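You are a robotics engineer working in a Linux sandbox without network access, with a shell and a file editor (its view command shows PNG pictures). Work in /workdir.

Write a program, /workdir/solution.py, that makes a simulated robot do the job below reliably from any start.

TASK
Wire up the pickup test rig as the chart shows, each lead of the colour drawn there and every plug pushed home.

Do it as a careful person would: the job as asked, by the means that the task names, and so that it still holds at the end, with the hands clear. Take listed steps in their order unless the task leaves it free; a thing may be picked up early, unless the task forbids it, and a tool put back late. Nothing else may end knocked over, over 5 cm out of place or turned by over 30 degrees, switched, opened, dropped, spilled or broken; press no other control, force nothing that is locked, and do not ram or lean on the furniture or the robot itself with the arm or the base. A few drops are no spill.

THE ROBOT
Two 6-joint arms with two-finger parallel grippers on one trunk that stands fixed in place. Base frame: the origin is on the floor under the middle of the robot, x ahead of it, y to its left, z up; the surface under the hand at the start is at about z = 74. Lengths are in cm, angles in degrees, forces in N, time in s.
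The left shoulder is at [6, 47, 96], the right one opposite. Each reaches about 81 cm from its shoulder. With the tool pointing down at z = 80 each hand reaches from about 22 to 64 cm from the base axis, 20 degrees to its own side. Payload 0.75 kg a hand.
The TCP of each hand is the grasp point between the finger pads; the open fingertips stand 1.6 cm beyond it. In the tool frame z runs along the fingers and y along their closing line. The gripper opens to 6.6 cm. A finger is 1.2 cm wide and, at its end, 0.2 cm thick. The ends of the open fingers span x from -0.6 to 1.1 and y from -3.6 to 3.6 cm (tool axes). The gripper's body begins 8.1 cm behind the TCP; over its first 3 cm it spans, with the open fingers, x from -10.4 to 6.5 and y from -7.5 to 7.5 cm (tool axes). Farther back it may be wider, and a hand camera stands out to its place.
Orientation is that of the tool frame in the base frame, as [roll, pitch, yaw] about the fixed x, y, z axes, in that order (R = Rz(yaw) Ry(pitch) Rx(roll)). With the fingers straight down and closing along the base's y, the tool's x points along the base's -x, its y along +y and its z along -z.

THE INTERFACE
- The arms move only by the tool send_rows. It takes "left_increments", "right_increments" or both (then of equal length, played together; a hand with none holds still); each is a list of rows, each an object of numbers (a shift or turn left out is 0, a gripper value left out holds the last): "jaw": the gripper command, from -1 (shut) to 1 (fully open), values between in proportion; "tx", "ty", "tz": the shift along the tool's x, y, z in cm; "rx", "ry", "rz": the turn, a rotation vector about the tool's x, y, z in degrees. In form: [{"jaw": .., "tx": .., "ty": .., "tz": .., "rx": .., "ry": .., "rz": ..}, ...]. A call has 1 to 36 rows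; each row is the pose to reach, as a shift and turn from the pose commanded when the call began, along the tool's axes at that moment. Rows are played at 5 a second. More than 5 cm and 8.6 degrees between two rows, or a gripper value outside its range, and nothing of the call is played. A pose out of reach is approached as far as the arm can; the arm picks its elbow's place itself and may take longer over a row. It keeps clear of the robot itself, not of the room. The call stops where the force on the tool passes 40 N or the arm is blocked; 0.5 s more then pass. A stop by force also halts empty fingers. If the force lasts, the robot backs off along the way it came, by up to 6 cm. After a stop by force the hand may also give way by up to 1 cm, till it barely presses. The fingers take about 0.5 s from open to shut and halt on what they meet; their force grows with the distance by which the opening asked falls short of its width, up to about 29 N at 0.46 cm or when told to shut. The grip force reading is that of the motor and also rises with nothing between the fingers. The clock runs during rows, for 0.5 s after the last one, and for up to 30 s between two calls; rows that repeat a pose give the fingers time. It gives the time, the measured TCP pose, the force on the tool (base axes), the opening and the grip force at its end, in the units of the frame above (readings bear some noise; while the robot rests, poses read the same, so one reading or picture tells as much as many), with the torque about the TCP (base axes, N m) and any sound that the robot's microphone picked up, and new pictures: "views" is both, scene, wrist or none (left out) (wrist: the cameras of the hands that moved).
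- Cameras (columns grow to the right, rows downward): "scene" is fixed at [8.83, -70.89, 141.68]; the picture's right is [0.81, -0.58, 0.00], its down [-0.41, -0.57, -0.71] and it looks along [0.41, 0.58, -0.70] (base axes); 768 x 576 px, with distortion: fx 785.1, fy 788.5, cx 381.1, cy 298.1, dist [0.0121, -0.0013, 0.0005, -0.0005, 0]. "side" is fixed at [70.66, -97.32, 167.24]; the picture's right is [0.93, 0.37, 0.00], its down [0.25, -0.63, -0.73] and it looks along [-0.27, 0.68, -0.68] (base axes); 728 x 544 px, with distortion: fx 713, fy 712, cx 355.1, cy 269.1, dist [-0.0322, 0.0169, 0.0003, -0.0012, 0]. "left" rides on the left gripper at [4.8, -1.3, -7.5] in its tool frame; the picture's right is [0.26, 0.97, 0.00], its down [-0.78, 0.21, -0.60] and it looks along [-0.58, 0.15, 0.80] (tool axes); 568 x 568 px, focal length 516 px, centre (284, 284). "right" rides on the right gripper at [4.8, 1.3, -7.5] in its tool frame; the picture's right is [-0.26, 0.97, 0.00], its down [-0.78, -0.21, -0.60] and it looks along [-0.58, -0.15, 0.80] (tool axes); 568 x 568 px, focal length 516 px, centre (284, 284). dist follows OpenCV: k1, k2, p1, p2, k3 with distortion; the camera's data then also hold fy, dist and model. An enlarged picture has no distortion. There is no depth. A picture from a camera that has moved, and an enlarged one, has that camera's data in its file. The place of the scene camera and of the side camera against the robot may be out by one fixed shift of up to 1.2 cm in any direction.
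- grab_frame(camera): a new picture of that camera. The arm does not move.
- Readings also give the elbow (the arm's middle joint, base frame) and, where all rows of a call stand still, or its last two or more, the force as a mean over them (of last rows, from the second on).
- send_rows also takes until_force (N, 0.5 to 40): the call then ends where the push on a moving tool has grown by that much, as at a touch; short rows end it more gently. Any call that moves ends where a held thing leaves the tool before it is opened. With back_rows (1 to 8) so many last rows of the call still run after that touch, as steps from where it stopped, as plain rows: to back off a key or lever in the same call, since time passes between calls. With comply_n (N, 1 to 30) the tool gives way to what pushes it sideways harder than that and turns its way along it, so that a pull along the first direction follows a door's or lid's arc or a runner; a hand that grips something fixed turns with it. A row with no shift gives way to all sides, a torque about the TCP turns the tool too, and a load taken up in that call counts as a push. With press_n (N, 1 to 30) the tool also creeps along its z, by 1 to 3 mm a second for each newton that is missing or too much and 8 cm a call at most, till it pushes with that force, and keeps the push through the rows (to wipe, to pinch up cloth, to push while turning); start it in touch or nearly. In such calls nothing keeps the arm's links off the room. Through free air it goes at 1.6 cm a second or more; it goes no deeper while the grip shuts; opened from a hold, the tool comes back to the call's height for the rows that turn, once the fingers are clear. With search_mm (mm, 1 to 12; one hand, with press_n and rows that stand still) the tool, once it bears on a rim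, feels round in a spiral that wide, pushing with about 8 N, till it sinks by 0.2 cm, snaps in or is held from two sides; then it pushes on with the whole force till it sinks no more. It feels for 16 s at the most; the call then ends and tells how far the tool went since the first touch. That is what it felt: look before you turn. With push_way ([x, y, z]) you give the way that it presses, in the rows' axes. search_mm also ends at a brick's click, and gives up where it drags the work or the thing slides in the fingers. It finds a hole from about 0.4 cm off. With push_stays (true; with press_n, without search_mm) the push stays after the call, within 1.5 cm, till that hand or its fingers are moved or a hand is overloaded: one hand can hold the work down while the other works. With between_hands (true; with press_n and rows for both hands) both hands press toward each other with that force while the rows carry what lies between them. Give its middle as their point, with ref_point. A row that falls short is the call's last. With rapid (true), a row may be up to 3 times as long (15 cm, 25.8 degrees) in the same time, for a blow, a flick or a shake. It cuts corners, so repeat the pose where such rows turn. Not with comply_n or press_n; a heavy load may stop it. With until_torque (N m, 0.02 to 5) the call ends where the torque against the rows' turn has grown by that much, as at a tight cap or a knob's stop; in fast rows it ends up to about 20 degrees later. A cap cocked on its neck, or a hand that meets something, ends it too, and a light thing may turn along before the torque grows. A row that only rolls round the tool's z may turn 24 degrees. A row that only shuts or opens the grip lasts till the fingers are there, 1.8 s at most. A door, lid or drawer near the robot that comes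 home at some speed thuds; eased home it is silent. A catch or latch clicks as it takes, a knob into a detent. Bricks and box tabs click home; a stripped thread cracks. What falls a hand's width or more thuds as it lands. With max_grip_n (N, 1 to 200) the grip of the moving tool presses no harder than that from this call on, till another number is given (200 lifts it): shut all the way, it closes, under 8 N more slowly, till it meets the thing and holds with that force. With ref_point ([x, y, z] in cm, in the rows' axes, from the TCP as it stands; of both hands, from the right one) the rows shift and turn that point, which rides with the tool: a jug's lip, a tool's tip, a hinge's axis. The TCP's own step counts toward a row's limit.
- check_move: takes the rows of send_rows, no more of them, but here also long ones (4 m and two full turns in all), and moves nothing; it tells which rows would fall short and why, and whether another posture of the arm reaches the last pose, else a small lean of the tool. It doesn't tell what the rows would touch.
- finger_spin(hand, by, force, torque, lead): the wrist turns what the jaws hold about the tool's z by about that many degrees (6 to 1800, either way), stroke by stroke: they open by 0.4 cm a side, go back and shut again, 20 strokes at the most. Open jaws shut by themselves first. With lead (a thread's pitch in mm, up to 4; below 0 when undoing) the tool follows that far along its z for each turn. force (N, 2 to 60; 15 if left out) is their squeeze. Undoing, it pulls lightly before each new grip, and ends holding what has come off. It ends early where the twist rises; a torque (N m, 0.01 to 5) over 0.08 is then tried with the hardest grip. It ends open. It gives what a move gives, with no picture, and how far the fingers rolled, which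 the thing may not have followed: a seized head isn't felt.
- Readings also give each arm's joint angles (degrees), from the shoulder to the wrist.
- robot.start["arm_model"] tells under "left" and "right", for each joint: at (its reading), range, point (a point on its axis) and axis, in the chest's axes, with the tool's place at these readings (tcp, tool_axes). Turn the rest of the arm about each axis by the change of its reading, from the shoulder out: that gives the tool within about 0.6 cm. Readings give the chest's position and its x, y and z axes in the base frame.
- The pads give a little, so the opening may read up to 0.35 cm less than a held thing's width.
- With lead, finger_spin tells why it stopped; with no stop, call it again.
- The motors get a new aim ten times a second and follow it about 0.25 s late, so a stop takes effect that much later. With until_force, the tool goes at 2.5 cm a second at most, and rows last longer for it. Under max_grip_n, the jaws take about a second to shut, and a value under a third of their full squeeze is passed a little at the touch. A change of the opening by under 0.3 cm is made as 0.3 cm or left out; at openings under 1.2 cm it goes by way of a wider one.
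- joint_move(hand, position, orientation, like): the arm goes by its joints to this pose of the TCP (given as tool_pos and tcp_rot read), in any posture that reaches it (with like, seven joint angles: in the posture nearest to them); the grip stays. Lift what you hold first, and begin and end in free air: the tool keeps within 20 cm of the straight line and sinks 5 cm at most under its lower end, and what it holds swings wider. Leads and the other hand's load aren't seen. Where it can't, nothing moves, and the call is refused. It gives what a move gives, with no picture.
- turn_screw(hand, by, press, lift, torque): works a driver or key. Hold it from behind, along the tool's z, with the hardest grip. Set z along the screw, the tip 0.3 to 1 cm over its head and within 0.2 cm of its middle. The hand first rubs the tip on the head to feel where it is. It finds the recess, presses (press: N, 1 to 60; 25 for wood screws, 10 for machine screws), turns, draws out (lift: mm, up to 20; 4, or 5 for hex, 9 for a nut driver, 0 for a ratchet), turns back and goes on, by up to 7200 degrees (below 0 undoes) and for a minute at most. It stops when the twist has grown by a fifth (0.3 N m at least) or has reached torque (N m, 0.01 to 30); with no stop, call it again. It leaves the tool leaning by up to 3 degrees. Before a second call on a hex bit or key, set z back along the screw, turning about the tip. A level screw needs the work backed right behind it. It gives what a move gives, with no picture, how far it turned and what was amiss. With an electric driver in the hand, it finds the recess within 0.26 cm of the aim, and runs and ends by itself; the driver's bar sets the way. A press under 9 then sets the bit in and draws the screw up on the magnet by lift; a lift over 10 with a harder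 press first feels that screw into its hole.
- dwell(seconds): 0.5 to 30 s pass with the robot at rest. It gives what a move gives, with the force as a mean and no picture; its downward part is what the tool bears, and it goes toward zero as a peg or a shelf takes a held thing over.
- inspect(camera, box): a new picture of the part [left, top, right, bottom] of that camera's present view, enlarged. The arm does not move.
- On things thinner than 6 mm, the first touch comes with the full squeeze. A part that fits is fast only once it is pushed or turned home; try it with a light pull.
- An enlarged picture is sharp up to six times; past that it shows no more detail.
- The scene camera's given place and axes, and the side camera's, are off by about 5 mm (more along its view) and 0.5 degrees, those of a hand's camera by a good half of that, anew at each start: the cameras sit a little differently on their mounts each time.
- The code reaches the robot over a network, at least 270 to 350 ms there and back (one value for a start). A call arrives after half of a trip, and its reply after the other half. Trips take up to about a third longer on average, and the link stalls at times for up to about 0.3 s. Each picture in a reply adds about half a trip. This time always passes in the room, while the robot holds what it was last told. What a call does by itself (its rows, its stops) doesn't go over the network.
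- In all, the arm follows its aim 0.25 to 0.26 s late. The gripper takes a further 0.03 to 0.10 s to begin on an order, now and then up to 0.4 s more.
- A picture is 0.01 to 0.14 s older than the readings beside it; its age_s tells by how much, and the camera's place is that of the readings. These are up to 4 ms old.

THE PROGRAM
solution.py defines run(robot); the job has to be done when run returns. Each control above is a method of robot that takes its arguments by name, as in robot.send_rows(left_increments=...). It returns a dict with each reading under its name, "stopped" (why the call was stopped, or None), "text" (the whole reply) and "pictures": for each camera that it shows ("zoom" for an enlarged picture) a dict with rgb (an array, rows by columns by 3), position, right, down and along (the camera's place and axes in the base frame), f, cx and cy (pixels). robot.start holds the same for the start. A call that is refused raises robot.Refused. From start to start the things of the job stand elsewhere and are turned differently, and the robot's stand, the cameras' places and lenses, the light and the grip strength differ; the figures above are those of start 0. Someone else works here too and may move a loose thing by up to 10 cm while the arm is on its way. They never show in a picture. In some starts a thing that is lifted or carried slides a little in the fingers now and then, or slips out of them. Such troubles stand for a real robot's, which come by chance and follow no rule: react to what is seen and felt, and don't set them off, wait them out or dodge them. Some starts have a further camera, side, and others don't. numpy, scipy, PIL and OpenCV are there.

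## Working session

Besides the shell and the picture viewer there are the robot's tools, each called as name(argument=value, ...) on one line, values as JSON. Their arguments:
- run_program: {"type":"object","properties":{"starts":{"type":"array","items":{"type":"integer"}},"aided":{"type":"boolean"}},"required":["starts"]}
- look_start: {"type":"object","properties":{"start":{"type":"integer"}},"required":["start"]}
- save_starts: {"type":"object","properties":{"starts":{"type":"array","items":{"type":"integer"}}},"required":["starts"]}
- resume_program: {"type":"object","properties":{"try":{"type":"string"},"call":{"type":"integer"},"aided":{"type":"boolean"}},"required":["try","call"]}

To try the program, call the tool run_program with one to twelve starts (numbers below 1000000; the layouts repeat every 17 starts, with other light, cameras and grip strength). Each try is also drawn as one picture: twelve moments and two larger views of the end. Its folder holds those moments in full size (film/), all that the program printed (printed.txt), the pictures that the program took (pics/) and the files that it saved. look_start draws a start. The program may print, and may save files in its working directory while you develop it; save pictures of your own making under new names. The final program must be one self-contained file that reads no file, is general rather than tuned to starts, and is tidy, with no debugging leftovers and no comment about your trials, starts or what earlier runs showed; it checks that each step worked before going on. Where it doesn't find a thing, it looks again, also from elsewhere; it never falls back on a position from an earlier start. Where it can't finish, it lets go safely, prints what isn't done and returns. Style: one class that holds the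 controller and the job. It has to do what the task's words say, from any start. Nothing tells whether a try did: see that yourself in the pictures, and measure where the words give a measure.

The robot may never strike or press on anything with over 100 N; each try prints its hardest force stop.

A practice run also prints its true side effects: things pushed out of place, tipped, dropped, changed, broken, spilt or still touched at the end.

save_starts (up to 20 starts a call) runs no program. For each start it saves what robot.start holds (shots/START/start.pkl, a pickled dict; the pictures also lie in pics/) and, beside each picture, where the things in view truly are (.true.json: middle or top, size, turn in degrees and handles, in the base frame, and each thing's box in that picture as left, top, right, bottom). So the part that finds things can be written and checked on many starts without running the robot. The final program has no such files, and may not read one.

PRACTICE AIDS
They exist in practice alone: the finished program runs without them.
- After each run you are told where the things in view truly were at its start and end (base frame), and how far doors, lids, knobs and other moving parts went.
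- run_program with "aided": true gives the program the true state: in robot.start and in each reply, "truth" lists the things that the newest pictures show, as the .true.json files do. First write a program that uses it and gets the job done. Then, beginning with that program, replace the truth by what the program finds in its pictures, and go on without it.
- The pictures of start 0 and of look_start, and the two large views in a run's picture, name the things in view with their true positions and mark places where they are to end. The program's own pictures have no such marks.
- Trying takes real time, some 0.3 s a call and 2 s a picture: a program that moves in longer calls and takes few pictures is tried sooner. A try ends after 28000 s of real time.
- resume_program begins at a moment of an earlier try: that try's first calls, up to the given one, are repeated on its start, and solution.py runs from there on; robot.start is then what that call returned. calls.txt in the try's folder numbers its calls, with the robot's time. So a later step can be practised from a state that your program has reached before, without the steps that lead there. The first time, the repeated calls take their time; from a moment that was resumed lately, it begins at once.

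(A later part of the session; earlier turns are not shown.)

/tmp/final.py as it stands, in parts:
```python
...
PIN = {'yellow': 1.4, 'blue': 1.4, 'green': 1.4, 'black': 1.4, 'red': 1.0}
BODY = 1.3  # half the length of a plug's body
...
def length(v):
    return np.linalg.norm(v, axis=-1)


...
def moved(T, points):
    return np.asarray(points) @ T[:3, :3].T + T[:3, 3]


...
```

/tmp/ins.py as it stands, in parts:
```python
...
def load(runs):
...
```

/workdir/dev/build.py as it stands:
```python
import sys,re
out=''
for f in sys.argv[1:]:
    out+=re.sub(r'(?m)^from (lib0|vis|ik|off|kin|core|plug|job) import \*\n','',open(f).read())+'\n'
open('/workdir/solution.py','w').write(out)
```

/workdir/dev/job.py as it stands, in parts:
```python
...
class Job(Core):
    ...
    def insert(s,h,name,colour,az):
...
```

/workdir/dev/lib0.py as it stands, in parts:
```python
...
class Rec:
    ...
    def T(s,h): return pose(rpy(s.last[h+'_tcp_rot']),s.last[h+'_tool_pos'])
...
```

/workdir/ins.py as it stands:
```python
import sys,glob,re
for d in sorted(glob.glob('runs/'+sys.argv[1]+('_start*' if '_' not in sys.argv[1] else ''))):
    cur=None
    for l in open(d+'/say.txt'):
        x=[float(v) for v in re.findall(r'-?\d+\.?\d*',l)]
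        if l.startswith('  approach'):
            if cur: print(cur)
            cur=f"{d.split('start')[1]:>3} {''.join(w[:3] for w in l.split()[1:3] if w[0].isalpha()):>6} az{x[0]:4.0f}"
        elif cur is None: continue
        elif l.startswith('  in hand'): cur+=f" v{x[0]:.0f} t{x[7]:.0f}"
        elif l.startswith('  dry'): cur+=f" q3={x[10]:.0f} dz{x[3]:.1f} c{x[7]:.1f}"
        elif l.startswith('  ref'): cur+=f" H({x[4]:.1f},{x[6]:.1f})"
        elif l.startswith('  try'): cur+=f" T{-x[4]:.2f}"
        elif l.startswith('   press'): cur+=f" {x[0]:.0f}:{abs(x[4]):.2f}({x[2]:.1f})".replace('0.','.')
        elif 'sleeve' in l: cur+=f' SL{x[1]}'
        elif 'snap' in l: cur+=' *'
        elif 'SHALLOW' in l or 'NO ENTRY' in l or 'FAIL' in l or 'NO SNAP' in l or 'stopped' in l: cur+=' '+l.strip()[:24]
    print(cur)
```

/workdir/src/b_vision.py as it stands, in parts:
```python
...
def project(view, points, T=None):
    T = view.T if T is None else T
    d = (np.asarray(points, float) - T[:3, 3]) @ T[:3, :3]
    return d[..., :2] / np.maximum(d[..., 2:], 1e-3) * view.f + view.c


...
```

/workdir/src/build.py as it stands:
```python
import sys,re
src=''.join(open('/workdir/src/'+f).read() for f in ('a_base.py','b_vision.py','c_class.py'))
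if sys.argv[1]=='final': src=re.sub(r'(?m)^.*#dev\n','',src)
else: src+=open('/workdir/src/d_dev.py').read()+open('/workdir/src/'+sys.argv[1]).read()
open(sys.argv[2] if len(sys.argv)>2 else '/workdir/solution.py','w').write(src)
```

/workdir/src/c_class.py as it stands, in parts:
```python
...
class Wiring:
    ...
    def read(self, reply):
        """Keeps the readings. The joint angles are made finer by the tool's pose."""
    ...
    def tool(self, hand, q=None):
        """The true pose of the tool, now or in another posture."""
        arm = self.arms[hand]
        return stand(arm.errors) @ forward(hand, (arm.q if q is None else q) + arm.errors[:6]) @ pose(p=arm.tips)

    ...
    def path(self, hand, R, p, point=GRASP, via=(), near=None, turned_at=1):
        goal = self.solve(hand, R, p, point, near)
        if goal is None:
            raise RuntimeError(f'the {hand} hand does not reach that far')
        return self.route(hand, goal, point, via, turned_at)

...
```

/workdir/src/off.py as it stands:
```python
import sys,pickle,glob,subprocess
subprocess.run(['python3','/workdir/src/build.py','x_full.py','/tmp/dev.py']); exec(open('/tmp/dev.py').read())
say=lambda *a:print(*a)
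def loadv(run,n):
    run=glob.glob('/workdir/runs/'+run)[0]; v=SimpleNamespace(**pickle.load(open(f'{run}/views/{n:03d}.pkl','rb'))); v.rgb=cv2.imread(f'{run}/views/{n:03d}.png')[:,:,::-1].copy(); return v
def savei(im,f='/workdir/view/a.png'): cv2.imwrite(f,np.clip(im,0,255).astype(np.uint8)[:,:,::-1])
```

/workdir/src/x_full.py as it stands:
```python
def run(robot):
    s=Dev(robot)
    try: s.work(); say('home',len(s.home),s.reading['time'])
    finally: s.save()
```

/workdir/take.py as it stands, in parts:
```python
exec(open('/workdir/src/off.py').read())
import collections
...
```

```bash
cd /workdir; r=054; for d in runs/${r}_start*; do echo "$(basename $d) $(grep -c '^FAIL' $d/say.txt)F $(grep -c 'SHALLOW' $d/say.txt)S $(grep -c 'NO ENTRY' $d/say.txt)N $(grep -c sleeve $d/say.txt)sl $(tail -1 $d/say.txt | cut -c1-30) | $(grep -h '  seated' $d/say.txt | awk '{printf "%s/%s ",$2,$3}')"; done; python3 /tmp/ins.py 054 | cut -c1-220
```

```text
054_start102 0F 0S 0N 0sl home 14 1844.8 | 1.06/0.45 1.1/0.63 1.06/0.59 1.1/0.73 1.06/0.42 1.1/0.81 1.1/0.94 
054_start103 0F 0S 0N 0sl home 14 1865.8 | 1.08/0.45 1.08/0.41 1.08/0.60 1.08/0.58 1.08/0.76 1.08/0.57 1.08/0.43 
054_start104 0F 0S 0N 0sl home 14 1801.3 | 1.08/0.54 1.1/0.65 1.08/0.43 1.08/0.42 1.08/0.71 1.08/0.54 
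054_start107 0F 0S 0N 1sl home 14 1981.7 | 1.08/0.66 1.08/0.54 1.08/0.41 1.08/0.58 1.08/0.61 1.08/0.42 1.08/0.43 
054_start109 8F 1S 7N 6sl home 12 2696.3 | 1.09/0.80 1.09/0.62 1.09/0.57 1.09/0.44 1.09/0.48 1.22/0.74 1.12/0.75 1.05/0.42 1.12/0.01 1.09/0.42 
054_start111 0F 0S 0N 1sl home 14 1950.0 | 1.1/0.74 1.1/0.85 1.06/0.43 1.1/0.41 1.1/1.05 1.1/0.63 1.06/0.43 
054_start113 0F 0S 0N 0sl home 14 1990.5 | 1.08/0.51 1.1/1.14 1.08/0.44 1.08/0.70 1.13/0.70 1.08/0.59 1.11/0.77 
054_start115 3F 1S 3N 0sl home 14 2457.4 | 1.09/0.60 1.09/0.63 1.1/0.60 1.09/0.41 1.09/0.75 1.09/0.62 0.99/1.06 0.9/0.67 0.83/0.70 1.05/0.95 
054_start117 0F 0S 0N 0sl home 14 1876.8 | 1.09/0.56 1.08/0.48 1.09/0.54 1.1/0.58 1.1/0.70 1.09/0.65 1.1/0.59 
054_start118 1F 0S 0N 0sl home 14 1931.7 | 1.11/0.63 1.08/0.49 1.08/0.66 1.09/0.50 1.11/0.69 1.08/0.44 1.08/0.48 
054_start48 0F 0S 0N 0sl home 14 1851.9 | 1.08/0.40 1.08/0.48 1.08/0.66 1.08/0.52 1.08/0.67 1.1/0.54 1.08/0.53 
054_start58 0F 0S 1N 2sl home 14 2077.0 | 1.09/0.52 1.09/0.48 1.09/0.57 1.09/0.44 1.22/0.90 1.09/0.65 1.09/0.61 
table left 47 {'snap': 44, 'nosnap': 3} tries [41  3  3] z1 hist [ 5  4  2  7 17 11  1]
    mid [0.31 0.01 1.29] [0.1  0.03 0.12] tilt 0.5 1.4 h [ 0.14 -0.05 -0.09] [0.12 0.05 0.06] t1 [-0.05  0.01 -0.3 ] [0.06 0.04 0.14] shift [37  8  2]
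table right 35 {'snap': 35} tries [33  2] z1 hist [ 2  5  1  3 19  5  0]
    mid [ 0.4  -0.03  1.42] [0.12 0.02 0.1 ] tilt 0.6 1.2 h [ 0.22  0.04 -0.09] [0.1  0.06 0.07] t1 [-0.02 -0.   -0.3 ] [0.05 0.04 0.13] shift [32  3]
end right 1 {'snap': 1} tries [1] z1 hist [0 0 0 0 1 0 0]
    mid [ 0.32 -0.05  1.29] [0. 0. 0.] tilt 0.7 0.0 h [ 0.23  0.02 -0.1 ] [0. 0. 0.] t1 [ 0.    0.02 -0.39] [0. 0. 0.] shift [1]
second left 45 {'snap': 44, 'NOENTRY': 1} tries [41  3  1] z1 hist [ 4  6  0  9 22  4  0]
    mid [0.44 0.03 1.31] [0.18 0.05 0.14] tilt -0.2 1.9 h [ 0.22 -0.05 -0.11] [0.15 0.05 0.08] t1 [-0.02  0.02 -0.28] [0.07 0.04 0.12] shift [29 13  2]
second right 34 {'snap': 33, 'NOENTRY': 1} tries [27  5  2] z1 hist [ 7  4  0  0 20  1  2]
    mid [ 0.39 -0.03  1.28] [0.17 0.04 0.15] tilt -0.2 1.8 h [ 0.2   0.03 -0.1 ] [0.2  0.05 0.11] t1 [-0.01 -0.01 -0.27] [0.08 0.04 0.18] shift [25  7  0  1]
```

```bash
cd /workdir; awk '/^== .*tone in/{p=1} p' runs/054_start109/say.txt | grep -v 'shift \|corner\|approach\|table views\|slide' | cut -c1-140 | sed -n 18,190p
```

```text
   slip 0.0 210
   press 6.0 tilt 52.30 [-0.02 -0.04 -0.65] F [-1.52 -0.13 6.1 ] 1.09
   press 11.0 tilt 53.73 [-0. -0.06 -0.92] F [-7.38 2.13 14.8 ] 1.09
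   press 13.0 tilt 55.87 [0.04 -0.08 -0.93] F [-5.21 1.09 16.5 ] 1.09
   TEXT ['heard: snap']
   press 13.0 tilt 52.30 [-0.1 -0.09 -1.35] F [-2.97 0.91 14.7 ] 1.09
   press 13.0 tilt 52.30 [-0.07 -0.11 -1.36] F [-8.07 2.35 18.3 ] 1.09
 step black ['tone in'] [] None cord call 516 t 1352.5
  hanging [214, 215] [([0.4, -0.81, 0.67], [-0., -0.04, -1. ], 0.72)]
  take -20 1.22 216
  take 20 1.22 217
  take 0 1.22 218
  seated 1.22 0.74 226
 step black ['tone in'] [] plug None call 557 t 1427.5
  carried [-0.27 -0.14 -0.33] [[-0.8, -0.2, 1.9]]
  in hand 229 [0.35 0.06 1.18] was [0.18 0. 1.03] tilt 45.37 49.75 0.60
  ref 230 stroke err [0.33 0.01 0.22] hole [-0.2 0.04 0.22] seen [0.21 0.08 0. ]
   slip 0.05
  try [0. 0.] got [-0.01 0.03 0.02]
   slip 0.03 231
  try [0.04 -0. ] got [-0.04 -0.03 -0.01]
   slip 0.05 232
  try [0.12 -0. ] got [0.09 0. -0.08]
   press 5.0 tilt 44.26 [0.1 0.03 -0.1 ] F [-4.02 2.37 6.5 ] 1.19
   slip 0.13 233
  NO ENTRY
  in hand 236 [0.27 0.01 1.09] was [0.35 0.06 1.18] tilt 44.78 45.37 0.60
  ref 237 stroke err [0.16 0.17 -0.07] hole [0.27 0.11 -0.07] seen [0.21 0.1 0. ]
   slip 0.03
  try [0. 0.] got [-0.14 0.07 -0.15]
   press 5.0 tilt 43.26 [-0.03 0.04 -0.15] F [-2.55 0.68 7.3 ] 1.09
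   slip 0.01 238
   press 6.0 tilt 45.16 [-0.07 0.1 -0.46] F [-1.9 0.54 7.5 ] 1.09
   press 9.0 tilt 46.59 [0.04 0.18 -0.7 ] F [-0.14 -0.24 9.5 ] 1.09
   press 11.0 tilt 46.59 [-0.08 0.31 -1.32] F [1.37 -0.89 9.2 ] 1.09
   press 13.0 tilt 48.73 [-0.04 0.3 -1.52] F [-1.21 -0.52 15.4 ] 1.09
   press 13.0 tilt 45.16 [-0.16 0.3 -1.66] F [-10.59 4.18 19.7 ] 1.09
  sleeve 3.55 0.0 242
  sleeve 3.0 0.0 243
  sleeve 2.45 0.0 244
  sleeve 3.55 0.0 245
  sleeve 3.0 0.0 246
  sleeve 2.45 0.0 247
FAIL the plug does not snap into volume out call 626 [2.96, 0.0]
  shot 7
 step black ['tone in', 'volume out'] ['volume out'] None None call 635 t 1569.3
FAIL the right hand does not have the plug call 638 [2.96, 0.0]
  shot 8
 step black ['tone in'] [] None None call 643 t 1590.5
   press -3.0 tilt 50.0 [0.02 0.04 -0.02] F [10.93 -1.51 -5. ] 1.09
   press -6.0 tilt 50.0 [0.03 0.02 -0.02] F [11.26 -3.18 -6.5 ] 1.09
   press -9.0 tilt 50.0 [0.02 0.03 -0.03] F [11.26 -1.21 -8.7 ] 1.09
   press -12.0 tilt 50.0 [0.03 0.02 -0.02] F [8.42 -0.61 -11. ] 1.09
   press -15.0 tilt 50.0 [0.02 0. 0.03] F [5.75 -2.64 -11.5 ] 1.09
   press -18.0 tilt 50.0 [0.04 0.01 0.13] F [6.89 -2.66 -13.9 ] 1.09
   press -20.0 tilt 50.0 [0.08 -0.02 0.26] F [2.01 0.21 -12.6 ] 1.09
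   press -22.0 tilt 50.0 [0.26 -0.04 0.78] F [4.57 -1.71 -10.9 ] 1.09
   TEXT ['heard: pop']
   press -24.0 tilt 50.0 [0.86 -1.27 3.92] F [8.04 -4.32 -3.9 ] 1.09
 step black [] [] plug None call 659 t 1630.3
  hanging [248, 249] [([-0.13, -0.57, 1.94], [-0.2, -0.35, -0.92], 0.75)]
  hanging [250, 251] [([0.01, -0.03, -0.03], [-0.19, -0.35, -0.91], 0.76)]
  pinch [50.34 -0.5 108.53] kink 0.29 azimuth -60 [1.71 3.6 6.63]
 step black [] [] plug cord call 669 t 1677.9
  carried [0.05 -0.57 -0.07] [[0.7, 0.5, 3.0], [0.4, -0.1, 2.9]]
  in hand 256 [0.51 -0.01 1.06] was [0.6 -0. 1.14] tilt 52.06 50.34 0.72
  ref 257 stroke err [0.24 0.12 0.05] hole [0.17 0.12 0.05] seen [0.31 0.11 0. ]
   slip 0.0
  try [0. 0.] got [-0.06 -0.01 -0.37]
   slip 0.0 258
   press 6.0 tilt 53.18 [-0. -0.01 -0.75] F [-2.76 -0.91 8.4 ] 1.09
   TEXT ['heard: snap']
   press 11.0 tilt 54.61 [-0.02 -0.03 -1.33] F [0.66 -0.85 10.4 ] 1.09
   press 11.0 tilt 54.61 [0.03 -0.05 -1.35] F [-12.59 3.53 18.7 ] 1.09
 step black ['tone in'] [] None cord call 688 t 1719.2
  hanging [262, 263] [([1.96, -2.82, 0.83], [0.12, -0.15, -0.98], 0.68)]
  take -20 1.02 264
  take -20 0.0 265
  take -20 1.16 266
  take 20 1.19 267
  take 0 1.22 268
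  take -20 1.16 269
  seated 1.12 0.75 274
 step black ['tone in'] [] plug None call 741 t 1812.7
  carried [-0.01 -0.38 -0.11] [[1.1, 1.4, 2.0]]
  in hand 277 [0.3 0.04 1.25] was [0.19 0. 1.15] tilt 50.31 49.97 0.59
  ref 278 stroke err [0.23 0.09 0.2 ] hole [-0.13 0.04 0.2 ] seen [0.3 0.05 0. ]
   slip 0.05
  try [0. 0.] got [0. 0.14 -0.03]
   slip 0.03 279
  try [0. 0.] got [-0.18 0.06 -0.08]
   press 5.0 tilt 49.08 [-0.02 0.01 -0.02] F [-4.96 2.87 9. ] 1.09
   slip 0.07 280
  NO ENTRY
  in hand 283 [0.31 -0.01 1.25] was [0.3 0.04 1.25] tilt 58.97 50.31 0.60
  in hand 286 [0.31 0. 1.25] was [0.31 -0.01 1.25] tilt 63.25 58.97 0.60
  in hand 289 [0.32 0. 1.26] was [0.31 -0.01 1.25] tilt 63.69 58.97 0.61
FAIL the plug has turned in the fingers call 767 [2.99, 1.09]
  shot 9
 step black ['tone in'] [] plug None call 772 t 1882.5
  pinch [48.42 8.23 97.33] kink 0.0 azimuth -70 [-0.16 0.81 5.74]
  shot 10
 step black ['tone in'] [] None cord call 783 t 1906.0
  hanging [294, 295] [([-0.02, -0.67, 0.24], [-0.02, -0.04, -1. ], 0.7)]
  take -20 1.09 296
  seated 1.05 0.42 301
 step black ['tone in'] [] plug None call 806 t 1953.5
  carried [-0.01 -0.34 -0.7 ] [[1.0, -0.1, 2.4]]
  in hand 304 [0.43 -0.01 1.38] was [0.44 0. 1.39] tilt 47.61 49.92 0.60
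  ref 305 stroke err [0.38 -0.09 0.23] hole [-0.2 0.01 0.23] seen [0.22 0.06 0. ]
   slip 0.05
  try [0. 0.] got [-0.06 0.09 0.03]
   slip 0.01 306
  try [0.04 0. ] got [-0.04 -0.03 -0.01]
   slip 0.03 307
  try [0.08 -0. ] got [0.04 0. -0.12]
   press 5.0 tilt 46.32 [0.16 0.05 -0.05] F [-1.62 1.85 7.3 ] 1.09
   slip 0.09 308
  NO ENTRY
  in hand 311 [0.42 -0.04 1.38] was [0.43 -0.01 1.38] tilt 63.89 47.61 0.61
  in hand 314 [0.35 -0.03 1.31] was [0.43 -0.01 1.38] tilt 50.26 47.61 0.60
  ref 315 stroke err [0.17 0.16 0.08] hole [0.14 0.03 0.08] seen [0.24 0.06 0. ]
   slip 0.01
  try [0. 0.] got [-0.05 0.18 -0.15]
   press 5.0 tilt 49.30 [-0.05 0.04 -0.08] F [-4.45 1.21 9.1 ] 1.09
   slip 0.01 316
   press 6.0 tilt 51.44 [0. 0.03 -0.28] F [-2.75 1.03 9.9 ] 1.09
   press 9.0 tilt 52.86 [0.01 0.09 -0.42] F [0.75 0.3 11.2 ] 1.09
  SHALLOW
   press -3.0 tilt 49.29 [-0.23 -0.26 0.07] F [3.46 -3.33 0.1 ] 1.09
   press -6.0 tilt 49.29 [-0.05 -0.3 0.58] F [3.44 -2.09 0. ] 1.09
   press -9.0 tilt 49.29 [0.18 -0.42 1.62] F [5.46 -2.7 -0.5 ] 1.09
  in hand 322 [0.41 -0.18 1.36] was [0.35 -0.03 1.31] tilt 49.83 50.26 0.54
  ref 323 stroke err [0.05 0.12 0. ] hole [3.36 -0.21 -1.25] seen [0.28 -0.44 0. ]
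   slip 0.57
  NO ENTRY
  in hand 326 [-0. -0.38 1.01] was [0.41 -0.18 1.36] tilt 49.48 49.83 0.46
  ref 327 stroke err [0.07 -0.07 -0.23] hole [2.15 -0.18 -0.9 ] seen [-0.09 -0.39 0. ]
   slip 0.65
  NO ENTRY
FAIL the plug does not go into volume out call 863 [2.96, 1.09]
  shot 11
 step black ['tone in'] [] plug None call 868 t 2094.6
  pinch [48.92 5.18 97.22] kink 0.0 azimuth -70 [0.2 -2.26 5.23]
  shot 12
 step black ['tone in'] [] None cord call 881 t 2121.8
  hanging [332, 333] [([1.79, -1.55, -0.72], [0.12, -0.73, -0.67], 0.75)]
  hanging [335, 336] [([1.54, -1.9, -1.02], [0.37, -0.24, -0.9 ], 0.73)]
  take -25 0.0 337
   TEXT ['stopped in row 3 (right hand): the arm was blocked (hand on the other arm); the commanded pose is now the meas']
FAIL stopped in row 3 (right hand): the arm was blocked (hand on the other arm); the commanded pose is now the measured one call 899 [0.0, 3
  shot 13
 step black ['tone in'] [] None cord call 905 t 2194.0
  hanging [340, 341] [([2.64, 3.14, -2.47], [0.29, 0.1, -0.95], 0.75), ([2.94, -1.93, 3.5 ], [0.8, 0.37, -0.47], 0.54)]
  take -25 0.0 342
  take -25 0.0 343
FAIL the right hand does not reach that far call 927 [0.0, 3.67]
  shot 14
 step black ['tone in'] [] None cord call 935 t 2264.8
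  hanging [346, 347] [([1.95, 2.58, -2.04], [0.3, 0.07, -0.95], 0.75), ([3.76, 0.64, -1.74], [-0.85, -0.47, -0.23], 0.6), ([4.2, 1.92, -2.1 
  hanging [349, 350] [([1.59, 2.06, -1.74], [0.14, 0.1, -0.98], 0.71), ([1.19, 0.94, -1.59], [-0.2, -0.84, -0.51], 0.59), ([1.79, 2.31, -2.7
  take -25 0.0 351
  take -25 1.12 352
  seated 1.12 0.01 363
 step black ['tone in'] [] plug None call 984 t 2355.1
  carried [0.46 -0.34 0.49] [[0.0, -0.2, 2.7]]
  in hand 366 [1.38 0.02 2.03] was [0.91 0. 1.64] tilt 50.92 49.89 0.69
  ref 367 stroke err [0.27 0.21 -0.09] hole [0.22 -0.03 -0.09] seen [0.04 -0.04 0. ]
   slip 0.03
  try [0. 0.] got [-0.11 0.13 -0.4 ]
   slip 0.01 368
   press 6.0 tilt 51.82 [-0.09 -0.02 -0.8 ] F [-4.39 1.48 8.4 ] 1.09
   press 11.0 tilt 53.25 [0.01 -0.02 -1.01] F [-4.8 1.89 14.2 ] 1.09
```

```bash
cd /workdir; cat > /tmp/ov.py <<'E'
exec(open('/workdir/src/off.py').read())
import re
np.set_printoptions(precision=2,suppress=True)
ims=[]
for a in sys.argv[1:]:
    if '_' in a: run=a.replace('_','_start'); T=open(f'runs/{run}/say.txt').read(); continue
    n=int(a); v=loadv(run,n)
    m=[m for m in re.finditer(r'in hand (\d+) \[([^]]*)\] was \[[^]]*\] tilt ([\d.]+)',T) if int(m[1])<=n][-1]
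    col=re.findall(r'step (\w+)',T[:m.start()])[-1]
    mid=np.array(m[2].split(),float); t=np.radians(float(m[3])); ax=np.array([np.sin(t),0,np.cos(t)])
    pts=project(v,moved(v.tool,mid+ax*np.array([[BODY+PIN[col]],[BODY],[-BODY]])))
    tip=moved(v.tool,mid+ax*(BODY+PIN[col]))
    c=pts[0]; im=cv2.resize(cv2.getRectSubPix((255*(v.rgb/255.)**.6).astype(np.uint8),(200,280),(c[0],c[1]+80)),None,fx=2,fy=2,interpolation=cv2.INTER_CUBIC)
    for p in pts: cv2.circle(im,tuple(int(x) for x in (p-c-[0,80]+[100,140])*2),3,(255,0,255),-1)
    cv2.putText(im,a,(4,18),0,.6,(255,255,0),2); ims.append(im)
    ts=[t for t in v.truth or [] if t['name']==col+' plug' and length(np.array(t['centre'])-v.tool[:3,3])<3]
    print(n,'tip',tip,[(t['centre'],t.get('tilt'),t.get('foot_top_z')) for t in ts])
while len(ims)%4: ims.append(ims[0]*0)
savei(np.vstack([np.hstack(ims[i:i+4]) for i in range(0,len(ims),4)]))
E
python3 /tmp/ov.py 054_109 229 230 231 233 237 238 305 308
```

```text
229 tip [40.86  0.49 79.62] []
230 tip [41.88  0.44 78.44] []
231 tip [40.82  0.16 78.41] []
233 tip [40.85  0.36 78.24] []
237 tip [41.71  0.34 78.13] []
238 tip [40.78  0.47 77.82] []
305 tip [42.01  0.44 78.45] []
308 tip [40.9   0.34 78.24] []
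```

View /workdir/view/a.png

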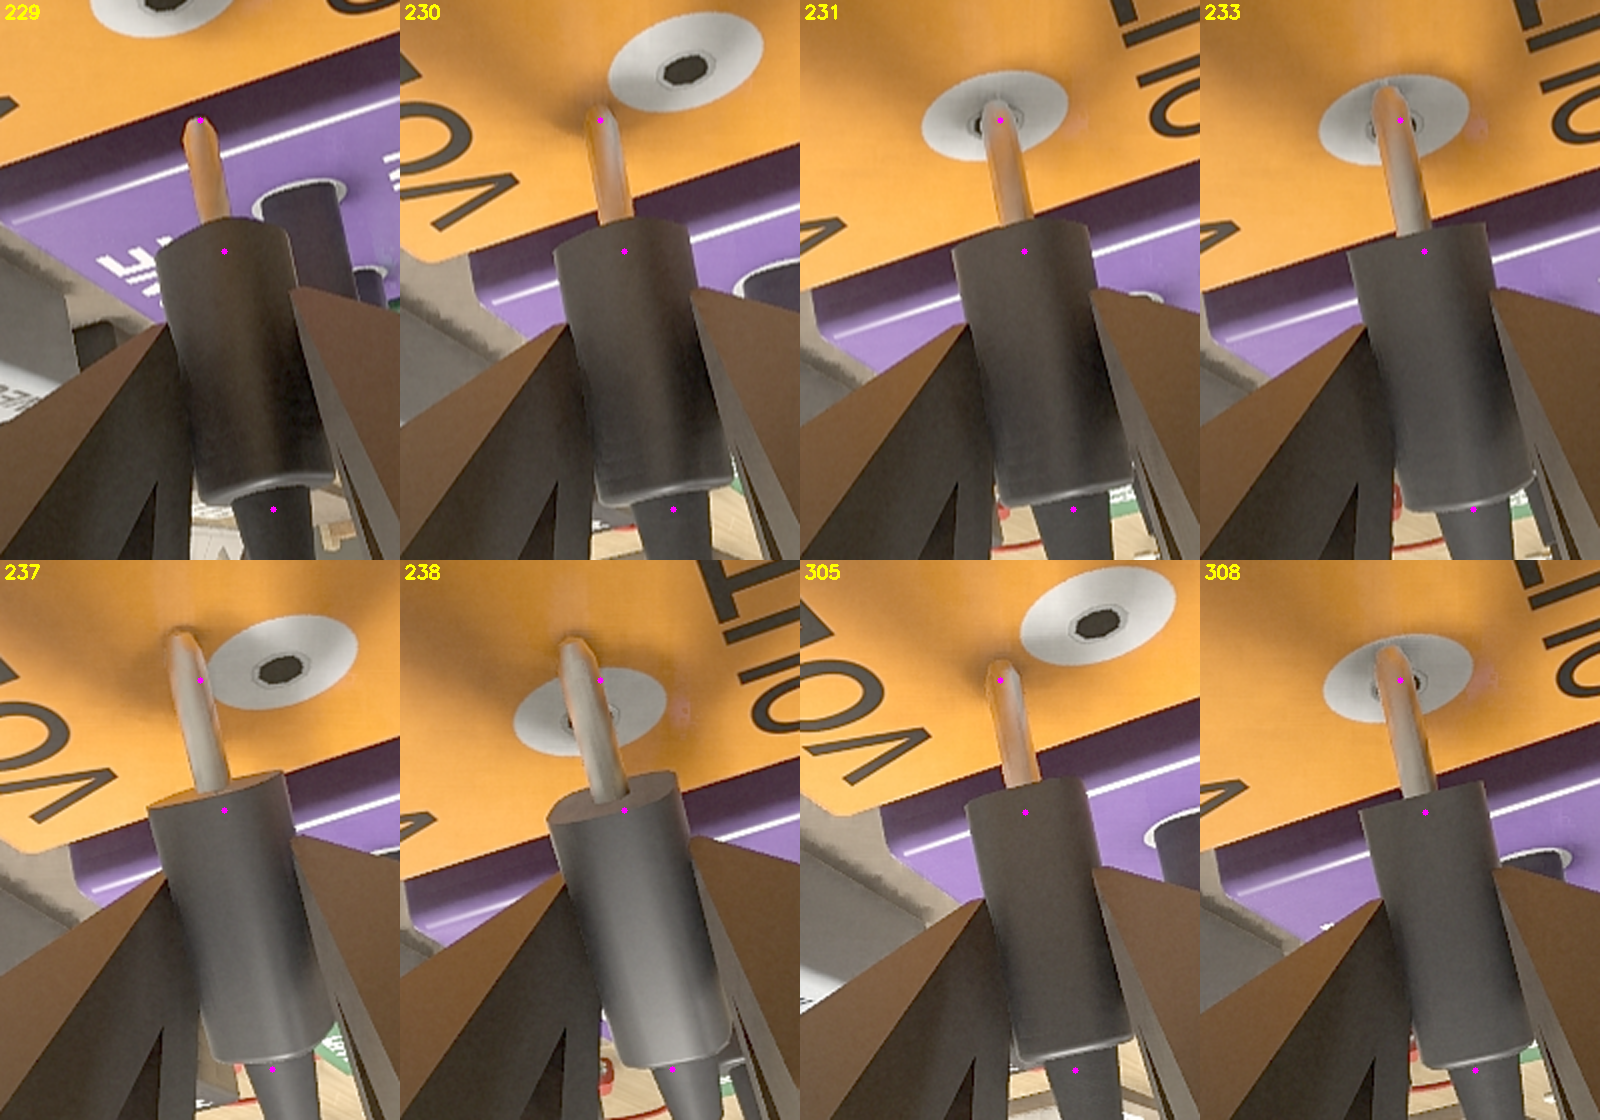

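```bash
cd /workdir; cat > /tmp/w5.py <<'E'
import sys; sys.path.insert(0,'/tmp')
from ins import *
np.set_printoptions(precision=2,suppress=True)
S=load(['041','043','044','045','046','050','054'])
for kind in ('table','second'):
  print(kind)
  for lo,hi in((-1,-.25),(-.25,-.17),(-.17,-.1),(-.1,-.03),(-.03,.04),(.04,.12),(.12,1)):
    s=[x for x in S if x['kind']==kind and lo<=x['h'][2]<hi and abs(x['h'][2]-x['err'][2])<.02]
    e=np.array([x['err'] for x in s]); t=np.array([x['ev'][0][1] for x in s if x['ev']]); 
    print(lo,hi,len(s),'err',e.mean(0),e.std(0),'t1',t.mean(0),t.std(0),'first try ok %.2f'%np.mean([sum(v[0]=='t' for v in x['ev'])==1 and x['out'] in('snap','nosnap') for x in s]),dict(collections.Counter(x['out'] for x in s)))
z=np.array([x['h'][2] for x in S]); print(np.percentile(z,[1,5,25,50,75,95,99]))
# predictability from the same hand's earlier touches
d=[];last={}
for x in S:
    k=(x['run'],x['hand'])
    if k in last: d.append((np.mean(last[k]),x['h'][2]))
    last.setdefault(k,[]).append(x['h'][2])
d=np.array(d); print('corr',np.corrcoef(d.T)[0,1],np.std(d[:,1]),np.std(d[:,1]-d[:,0]))
E
python3 /tmp/w5.py
```

```text
table
-1 -0.25 3 err [ 0.08 -0.08 -0.27] [0.01 0.07 0.01] t1 [-0.04  0.01 -0.4 ] [0.02 0.01 0.02] first try ok 1.00 {'snap': 3}
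-0.25 -0.17 45 err [ 0.09  0.03 -0.2 ] [0.07 0.11 0.02] t1 [-0.03 -0.   -0.27] [0.05 0.04 0.15] first try ok 0.82 {'snap': 45}
-0.17 -0.1 152 err [ 0.09 -0.   -0.13] [0.09 0.12 0.02] t1 [-0.02  0.   -0.26] [0.06 0.04 0.15] first try ok 0.82 {'snap': 149, 'NOENTRY': 1, 'nosnap': 2}
-0.1 -0.03 218 err [ 0.11 -0.01 -0.07] [0.09 0.11 0.02] t1 [-0.05  0.   -0.29] [0.05 0.04 0.12] first try ok 0.91 {'snap': 217, 'nosnap': 1}
-0.03 0.04 73 err [ 0.11  0.01 -0.01] [0.1  0.11 0.02] t1 [-0.06 -0.01 -0.31] [0.06 0.04 0.12] first try ok 0.92 {'snap': 72, 'nosnap': 1}
0.04 0.12 13 err [0.12 0.02 0.06] [0.09 0.13 0.02] t1 [-0.05 -0.01 -0.32] [0.07 0.03 0.11] first try ok 0.92 {'snap': 13}
0.12 1 1 err [ 0.29 -0.04  0.15] [0. 0. 0.] t1 [-0.08  0.02 -0.42] [0. 0. 0.] first try ok 1.00 {'snap': 1}
second
-1 -0.25 22 err [ 0.04  0.   -0.27] [0.08 0.11 0.01] t1 [ 0.03  0.02 -0.25] [0.07 0.05 0.13] first try ok 0.86 {'snap': 22}
-0.25 -0.17 87 err [ 0.06  0.   -0.21] [0.08 0.13 0.02] t1 [-0.    0.02 -0.28] [0.07 0.05 0.14] first try ok 0.84 {'snap': 84, 'NOENTRY': 1, 'SHALLOW': 2}
-0.17 -0.1 153 err [ 0.09 -0.02 -0.14] [0.09 0.12 0.02] t1 [-0.03  0.01 -0.32] [0.07 0.04 0.13] first try ok 0.90 {'snap': 146, 'SHALLOW': 3, 'nosnap': 3, 'NOENTRY': 1}
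-0.1 -0.03 131 err [ 0.11 -0.02 -0.08] [0.08 0.13 0.02] t1 [-0.05  0.   -0.32] [0.05 0.03 0.11] first try ok 0.93 {'snap': 123, 'nosnap': 3, 'SHALLOW': 4, 'NOENTRY': 1}
-0.03 0.04 46 err [ 0.14 -0.02 -0.01] [0.09 0.14 0.02] t1 [-0.04  0.01 -0.32] [0.05 0.03 0.08] first try ok 0.89 {'snap': 41, 'SHALLOW': 3, 'nosnap': 1, 'NOENTRY': 1}
0.04 0.12 15 err [0.23 0.04 0.07] [0.12 0.14 0.03] t1 [-0.03 -0.01 -0.26] [0.05 0.04 0.16] first try ok 0.73 {'snap': 11, 'SHALLOW': 1, 'NOENTRY': 3}
0.12 1 10 err [0.25 0.01 0.16] [0.07 0.13 0.03] t1 [-0.06  0.01 -0.19] [0.09 0.05 0.16] first try ok 0.50 {'snap': 6, 'SHALLOW': 1, 'NOENTRY': 3}
[-0.29 -0.23 -0.15 -0.1  -0.05  0.02  0.14]
corr 0.4460449565719119 0.08391644705597585 0.0791519044302626
```

```bash
cd /workdir; awk '/^== .*battery/{p=1} p' runs/054_start115/say.txt | grep -v 'shift \|corner\|approach\|table views\|slide\|press\|pick view\|found\|carried' | cut -c1-140 | sed -n 12,100p; awk '/^== .*battery/{p=1} p' runs/054_start109/say.txt | cut -c1-200
```

```text
  try [0. 0.] got [-0.12 0.05 -0.25]
   slip 0.0 255
   TEXT ['heard: snap']
 step red ['battery'] [] None cord call 643 t 1706.6
  hanging [259, 260] [([-0.61, -0.68, -0.16], [-0.07, -0.11, -0.99], 0.75)]
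  take -30 1.14 261
  seated 0.99 1.06 266
 step red ['battery'] [] plug None call 665 t 1753.4
  in hand 269 [0.33 0.15 1.17] was [-0.05 0. 0.85] tilt 60.05 50.02 0.58
  in hand 272 [0.34 0.14 1.17] was [0.33 0.15 1.17] tilt 61.17 60.05 0.62
  ref 273 stroke err [0.17 0.19 -0.02] hole [1.25 -0.15 -0.35] seen [0.02 -0.01 0. ]
   slip 0.11
  NO ENTRY
  in hand 276 [0.34 0.08 1.17] was [0.34 0.14 1.17] tilt 60.83 61.17 0.55
  ref 277 stroke err [0.05 0.04 -0.03] hole [1.32 -0.15 -0.37] seen [-0.06 0. 0. ]
   slip 0.03
  try [0. 0.] got [-0.14 0.04 -0.26]
   slip 0.05 278
  SHALLOW
  in hand 283 [0.34 0.08 1.17] was [0.34 0.08 1.17] tilt 66.73 60.83 0.54
  in hand 286 [0.34 0.09 1.17] was [0.34 0.08 1.17] tilt 67.08 60.83 0.54
  in hand 289 [0.32 0.1 1.17] was [0.34 0.08 1.17] tilt 66.05 60.83 0.54
FAIL the plug has turned in the fingers call 706 [0.9, 3.04]
  shot 7
 step red ['battery'] [] plug None call 711 t 1858.5
  pinch [39.11 16.35 96.53] kink 0.0 azimuth 70 [0.66 0.98 5.47]
  shot 8
 step red ['battery'] [] None cord call 723 t 1885.8
  hanging [294, 295] [([1.03, -0.03, 0.38], [-0.01, -0.15, -0.99], 0.76)]
  take -30 1.09 296
  seated 0.9 0.67 301
 step red ['battery'] [] plug None call 745 t 1931.7
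  in hand 304 [0.71 0.14 1.51] was [0.27 -0. 1.16] tilt 61.91 50.35 0.52
  in hand 307 [0.71 0.15 1.51] was [0.71 0.14 1.51] tilt 62.51 61.91 0.57
  ref 308 stroke err [0.11 -0.07 -0.04] hole [1.47 -0.17 -0.46] seen [0.02 -0.01 0. ]
   slip 0.01
  try [0. 0.] got [0.07 -0.09 0.04]
   slip 0.0 309
  try [-0.04 -0. ] got [-0.05 0.06 0. ]
   slip 0.03 310
  try [0. 0.] got [0.09 0.07 0.02]
   slip 0.03 311
  try [-0.08 -0.04] got [-0.1 -0.05 -0.03]
   slip 0.05 312
  NO ENTRY
  in hand 315 [0.69 0.1 1.5 ] was [0.71 0.15 1.51] tilt 66.28 62.51 0.55
  in hand 318 [0.68 0.11 1.51] was [0.71 0.15 1.51] tilt 66.10 62.51 0.56
  in hand 321 [0.69 0.11 1.5 ] was [0.71 0.15 1.51] tilt 67.31 62.51 0.55
FAIL the plug has turned in the fingers call 779 [0.87, 2.98]
  shot 9
 step red ['battery'] [] plug None call 784 t 2022.3
  pinch [39.4 16.76 96.76] kink 0.0 azimuth 70 [0.56 1.42 5.47]
  shot 10
 step red ['battery'] [] None cord call 795 t 2048.3
  hanging [326, 327] [([0.99, 0.15, 0.15], [0., -0.17, -0.99], 0.77)]
  take -30 1.05 328
  seated 0.83 0.70 332
 step red ['battery'] [] plug None call 815 t 2090.6
  in hand 335 [0.57 0.19 1.37] was [0.21 -0. 1.07] tilt 61.51 49.94 0.52
  in hand 338 [0.57 0.2 1.37] was [0.57 0.19 1.37] tilt 62.45 61.51 0.57
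  ref 339 stroke err [0.07 0.22 -0.03] hole [1.63 -0.17 -0.46] seen [0.02 -0.01 0. ]
   slip 0.47
  NO ENTRY
  in hand 342 [0.55 0.15 1.37] was [0.57 0.2 1.37] tilt 63.04 62.45 0.58
  in hand 345 [0.55 0.17 1.36] was [0.57 0.2 1.37] tilt 63.73 62.45 0.58
  in hand 348 [0.55 0.17 1.36] was [0.57 0.2 1.37] tilt 63.82 62.45 0.58
FAIL the plug has turned in the fingers call 841 [0.83, 2.96]
  shot 11
 step red ['battery'] [] None None call 851 t 2174.7
   TEXT ['heard: pop']
 step red [] [] plug None call 862 t 2200.4
  hanging [349, 350] [([-2.47, -3.12, 0.57], [-0.41, 0.09, -0.91], 0.72)]
  hanging [351, 352] [([-0.08, -0.08, -0.05], [-0.37, 0.12, -0.92], 0.73)]
  pinch [43.55 0.15 106.14] kink 0.26 azimuth 70 [3.13 -0.15 5.62]
 step red [] [] plug cord call 872 t 2248.1
  in hand 357 [0.28 0.01 1.13] was [0.24 -0. 1.09] tilt 54.26 50.23 0.66
  ref 358 stroke err [0.09 -0.03 -0.12] hole [0.31 -0.11 -0.12] seen [0.02 -0.07 0. ]
   slip 0.0
  try [0. 0.] got [-0.15 0.05 -0.26]
   slip 0.0 359
   TEXT ['heard: snap']
 step red ['battery'] [] None cord call 891 t 2289.9
  hanging [363, 364] [([3.1, -1.78, 0.19], [0.37, -0.32, -0.87], 0.71)]
  hanging [366, 367] [([0.77, -0.9, 0.18], [0.05, -0.12, -0.99], 0.77)]
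  take -30 1.12 368
  seated 1.05 0.95 373
 step red ['battery'] [] plug None call 917 t 2356.4
  in hand 376 [-0.03 0.1 0.89] was [-0. 0. 0.92] tilt 59.84 49.90 0.63
  in hand 379 [-0.04 0.11 0.88] was [-0.03 0.1 0.89] tilt 60.18 59.84 0.68
== namespace(colour='red', sockets=('battery', 'amp power'), side='left', worker='left', helper='right', carried=False, tried=[]) t 2652.6
 step red [] [] None None call 1109 t 2652.6
  table views [408, 409, 410]
  found [([51.18, 33.59, 74.6 ], [-0.36, -0.93, 0. ], 0.61), ([47.52, 34.8, 74.6 ], [-0.35, -0.94, 0. ], 0.6)]
  option -9.0 [47.52 34.8 74.6 ] left
  pick view 411 [([0.01, 0.01, 0. ], 0.64)]
  pick view 412 [([-0.02, 0.03, 0. ], 0.65)]
  closed 0.2 opening 3.4 at [8.92 6.12 1.16] tilt 53.55
FAIL the left hand does not have the plug call 1121 [0.2, 2.18]
  shot 17
CAPPED
home 12 2696.3
```

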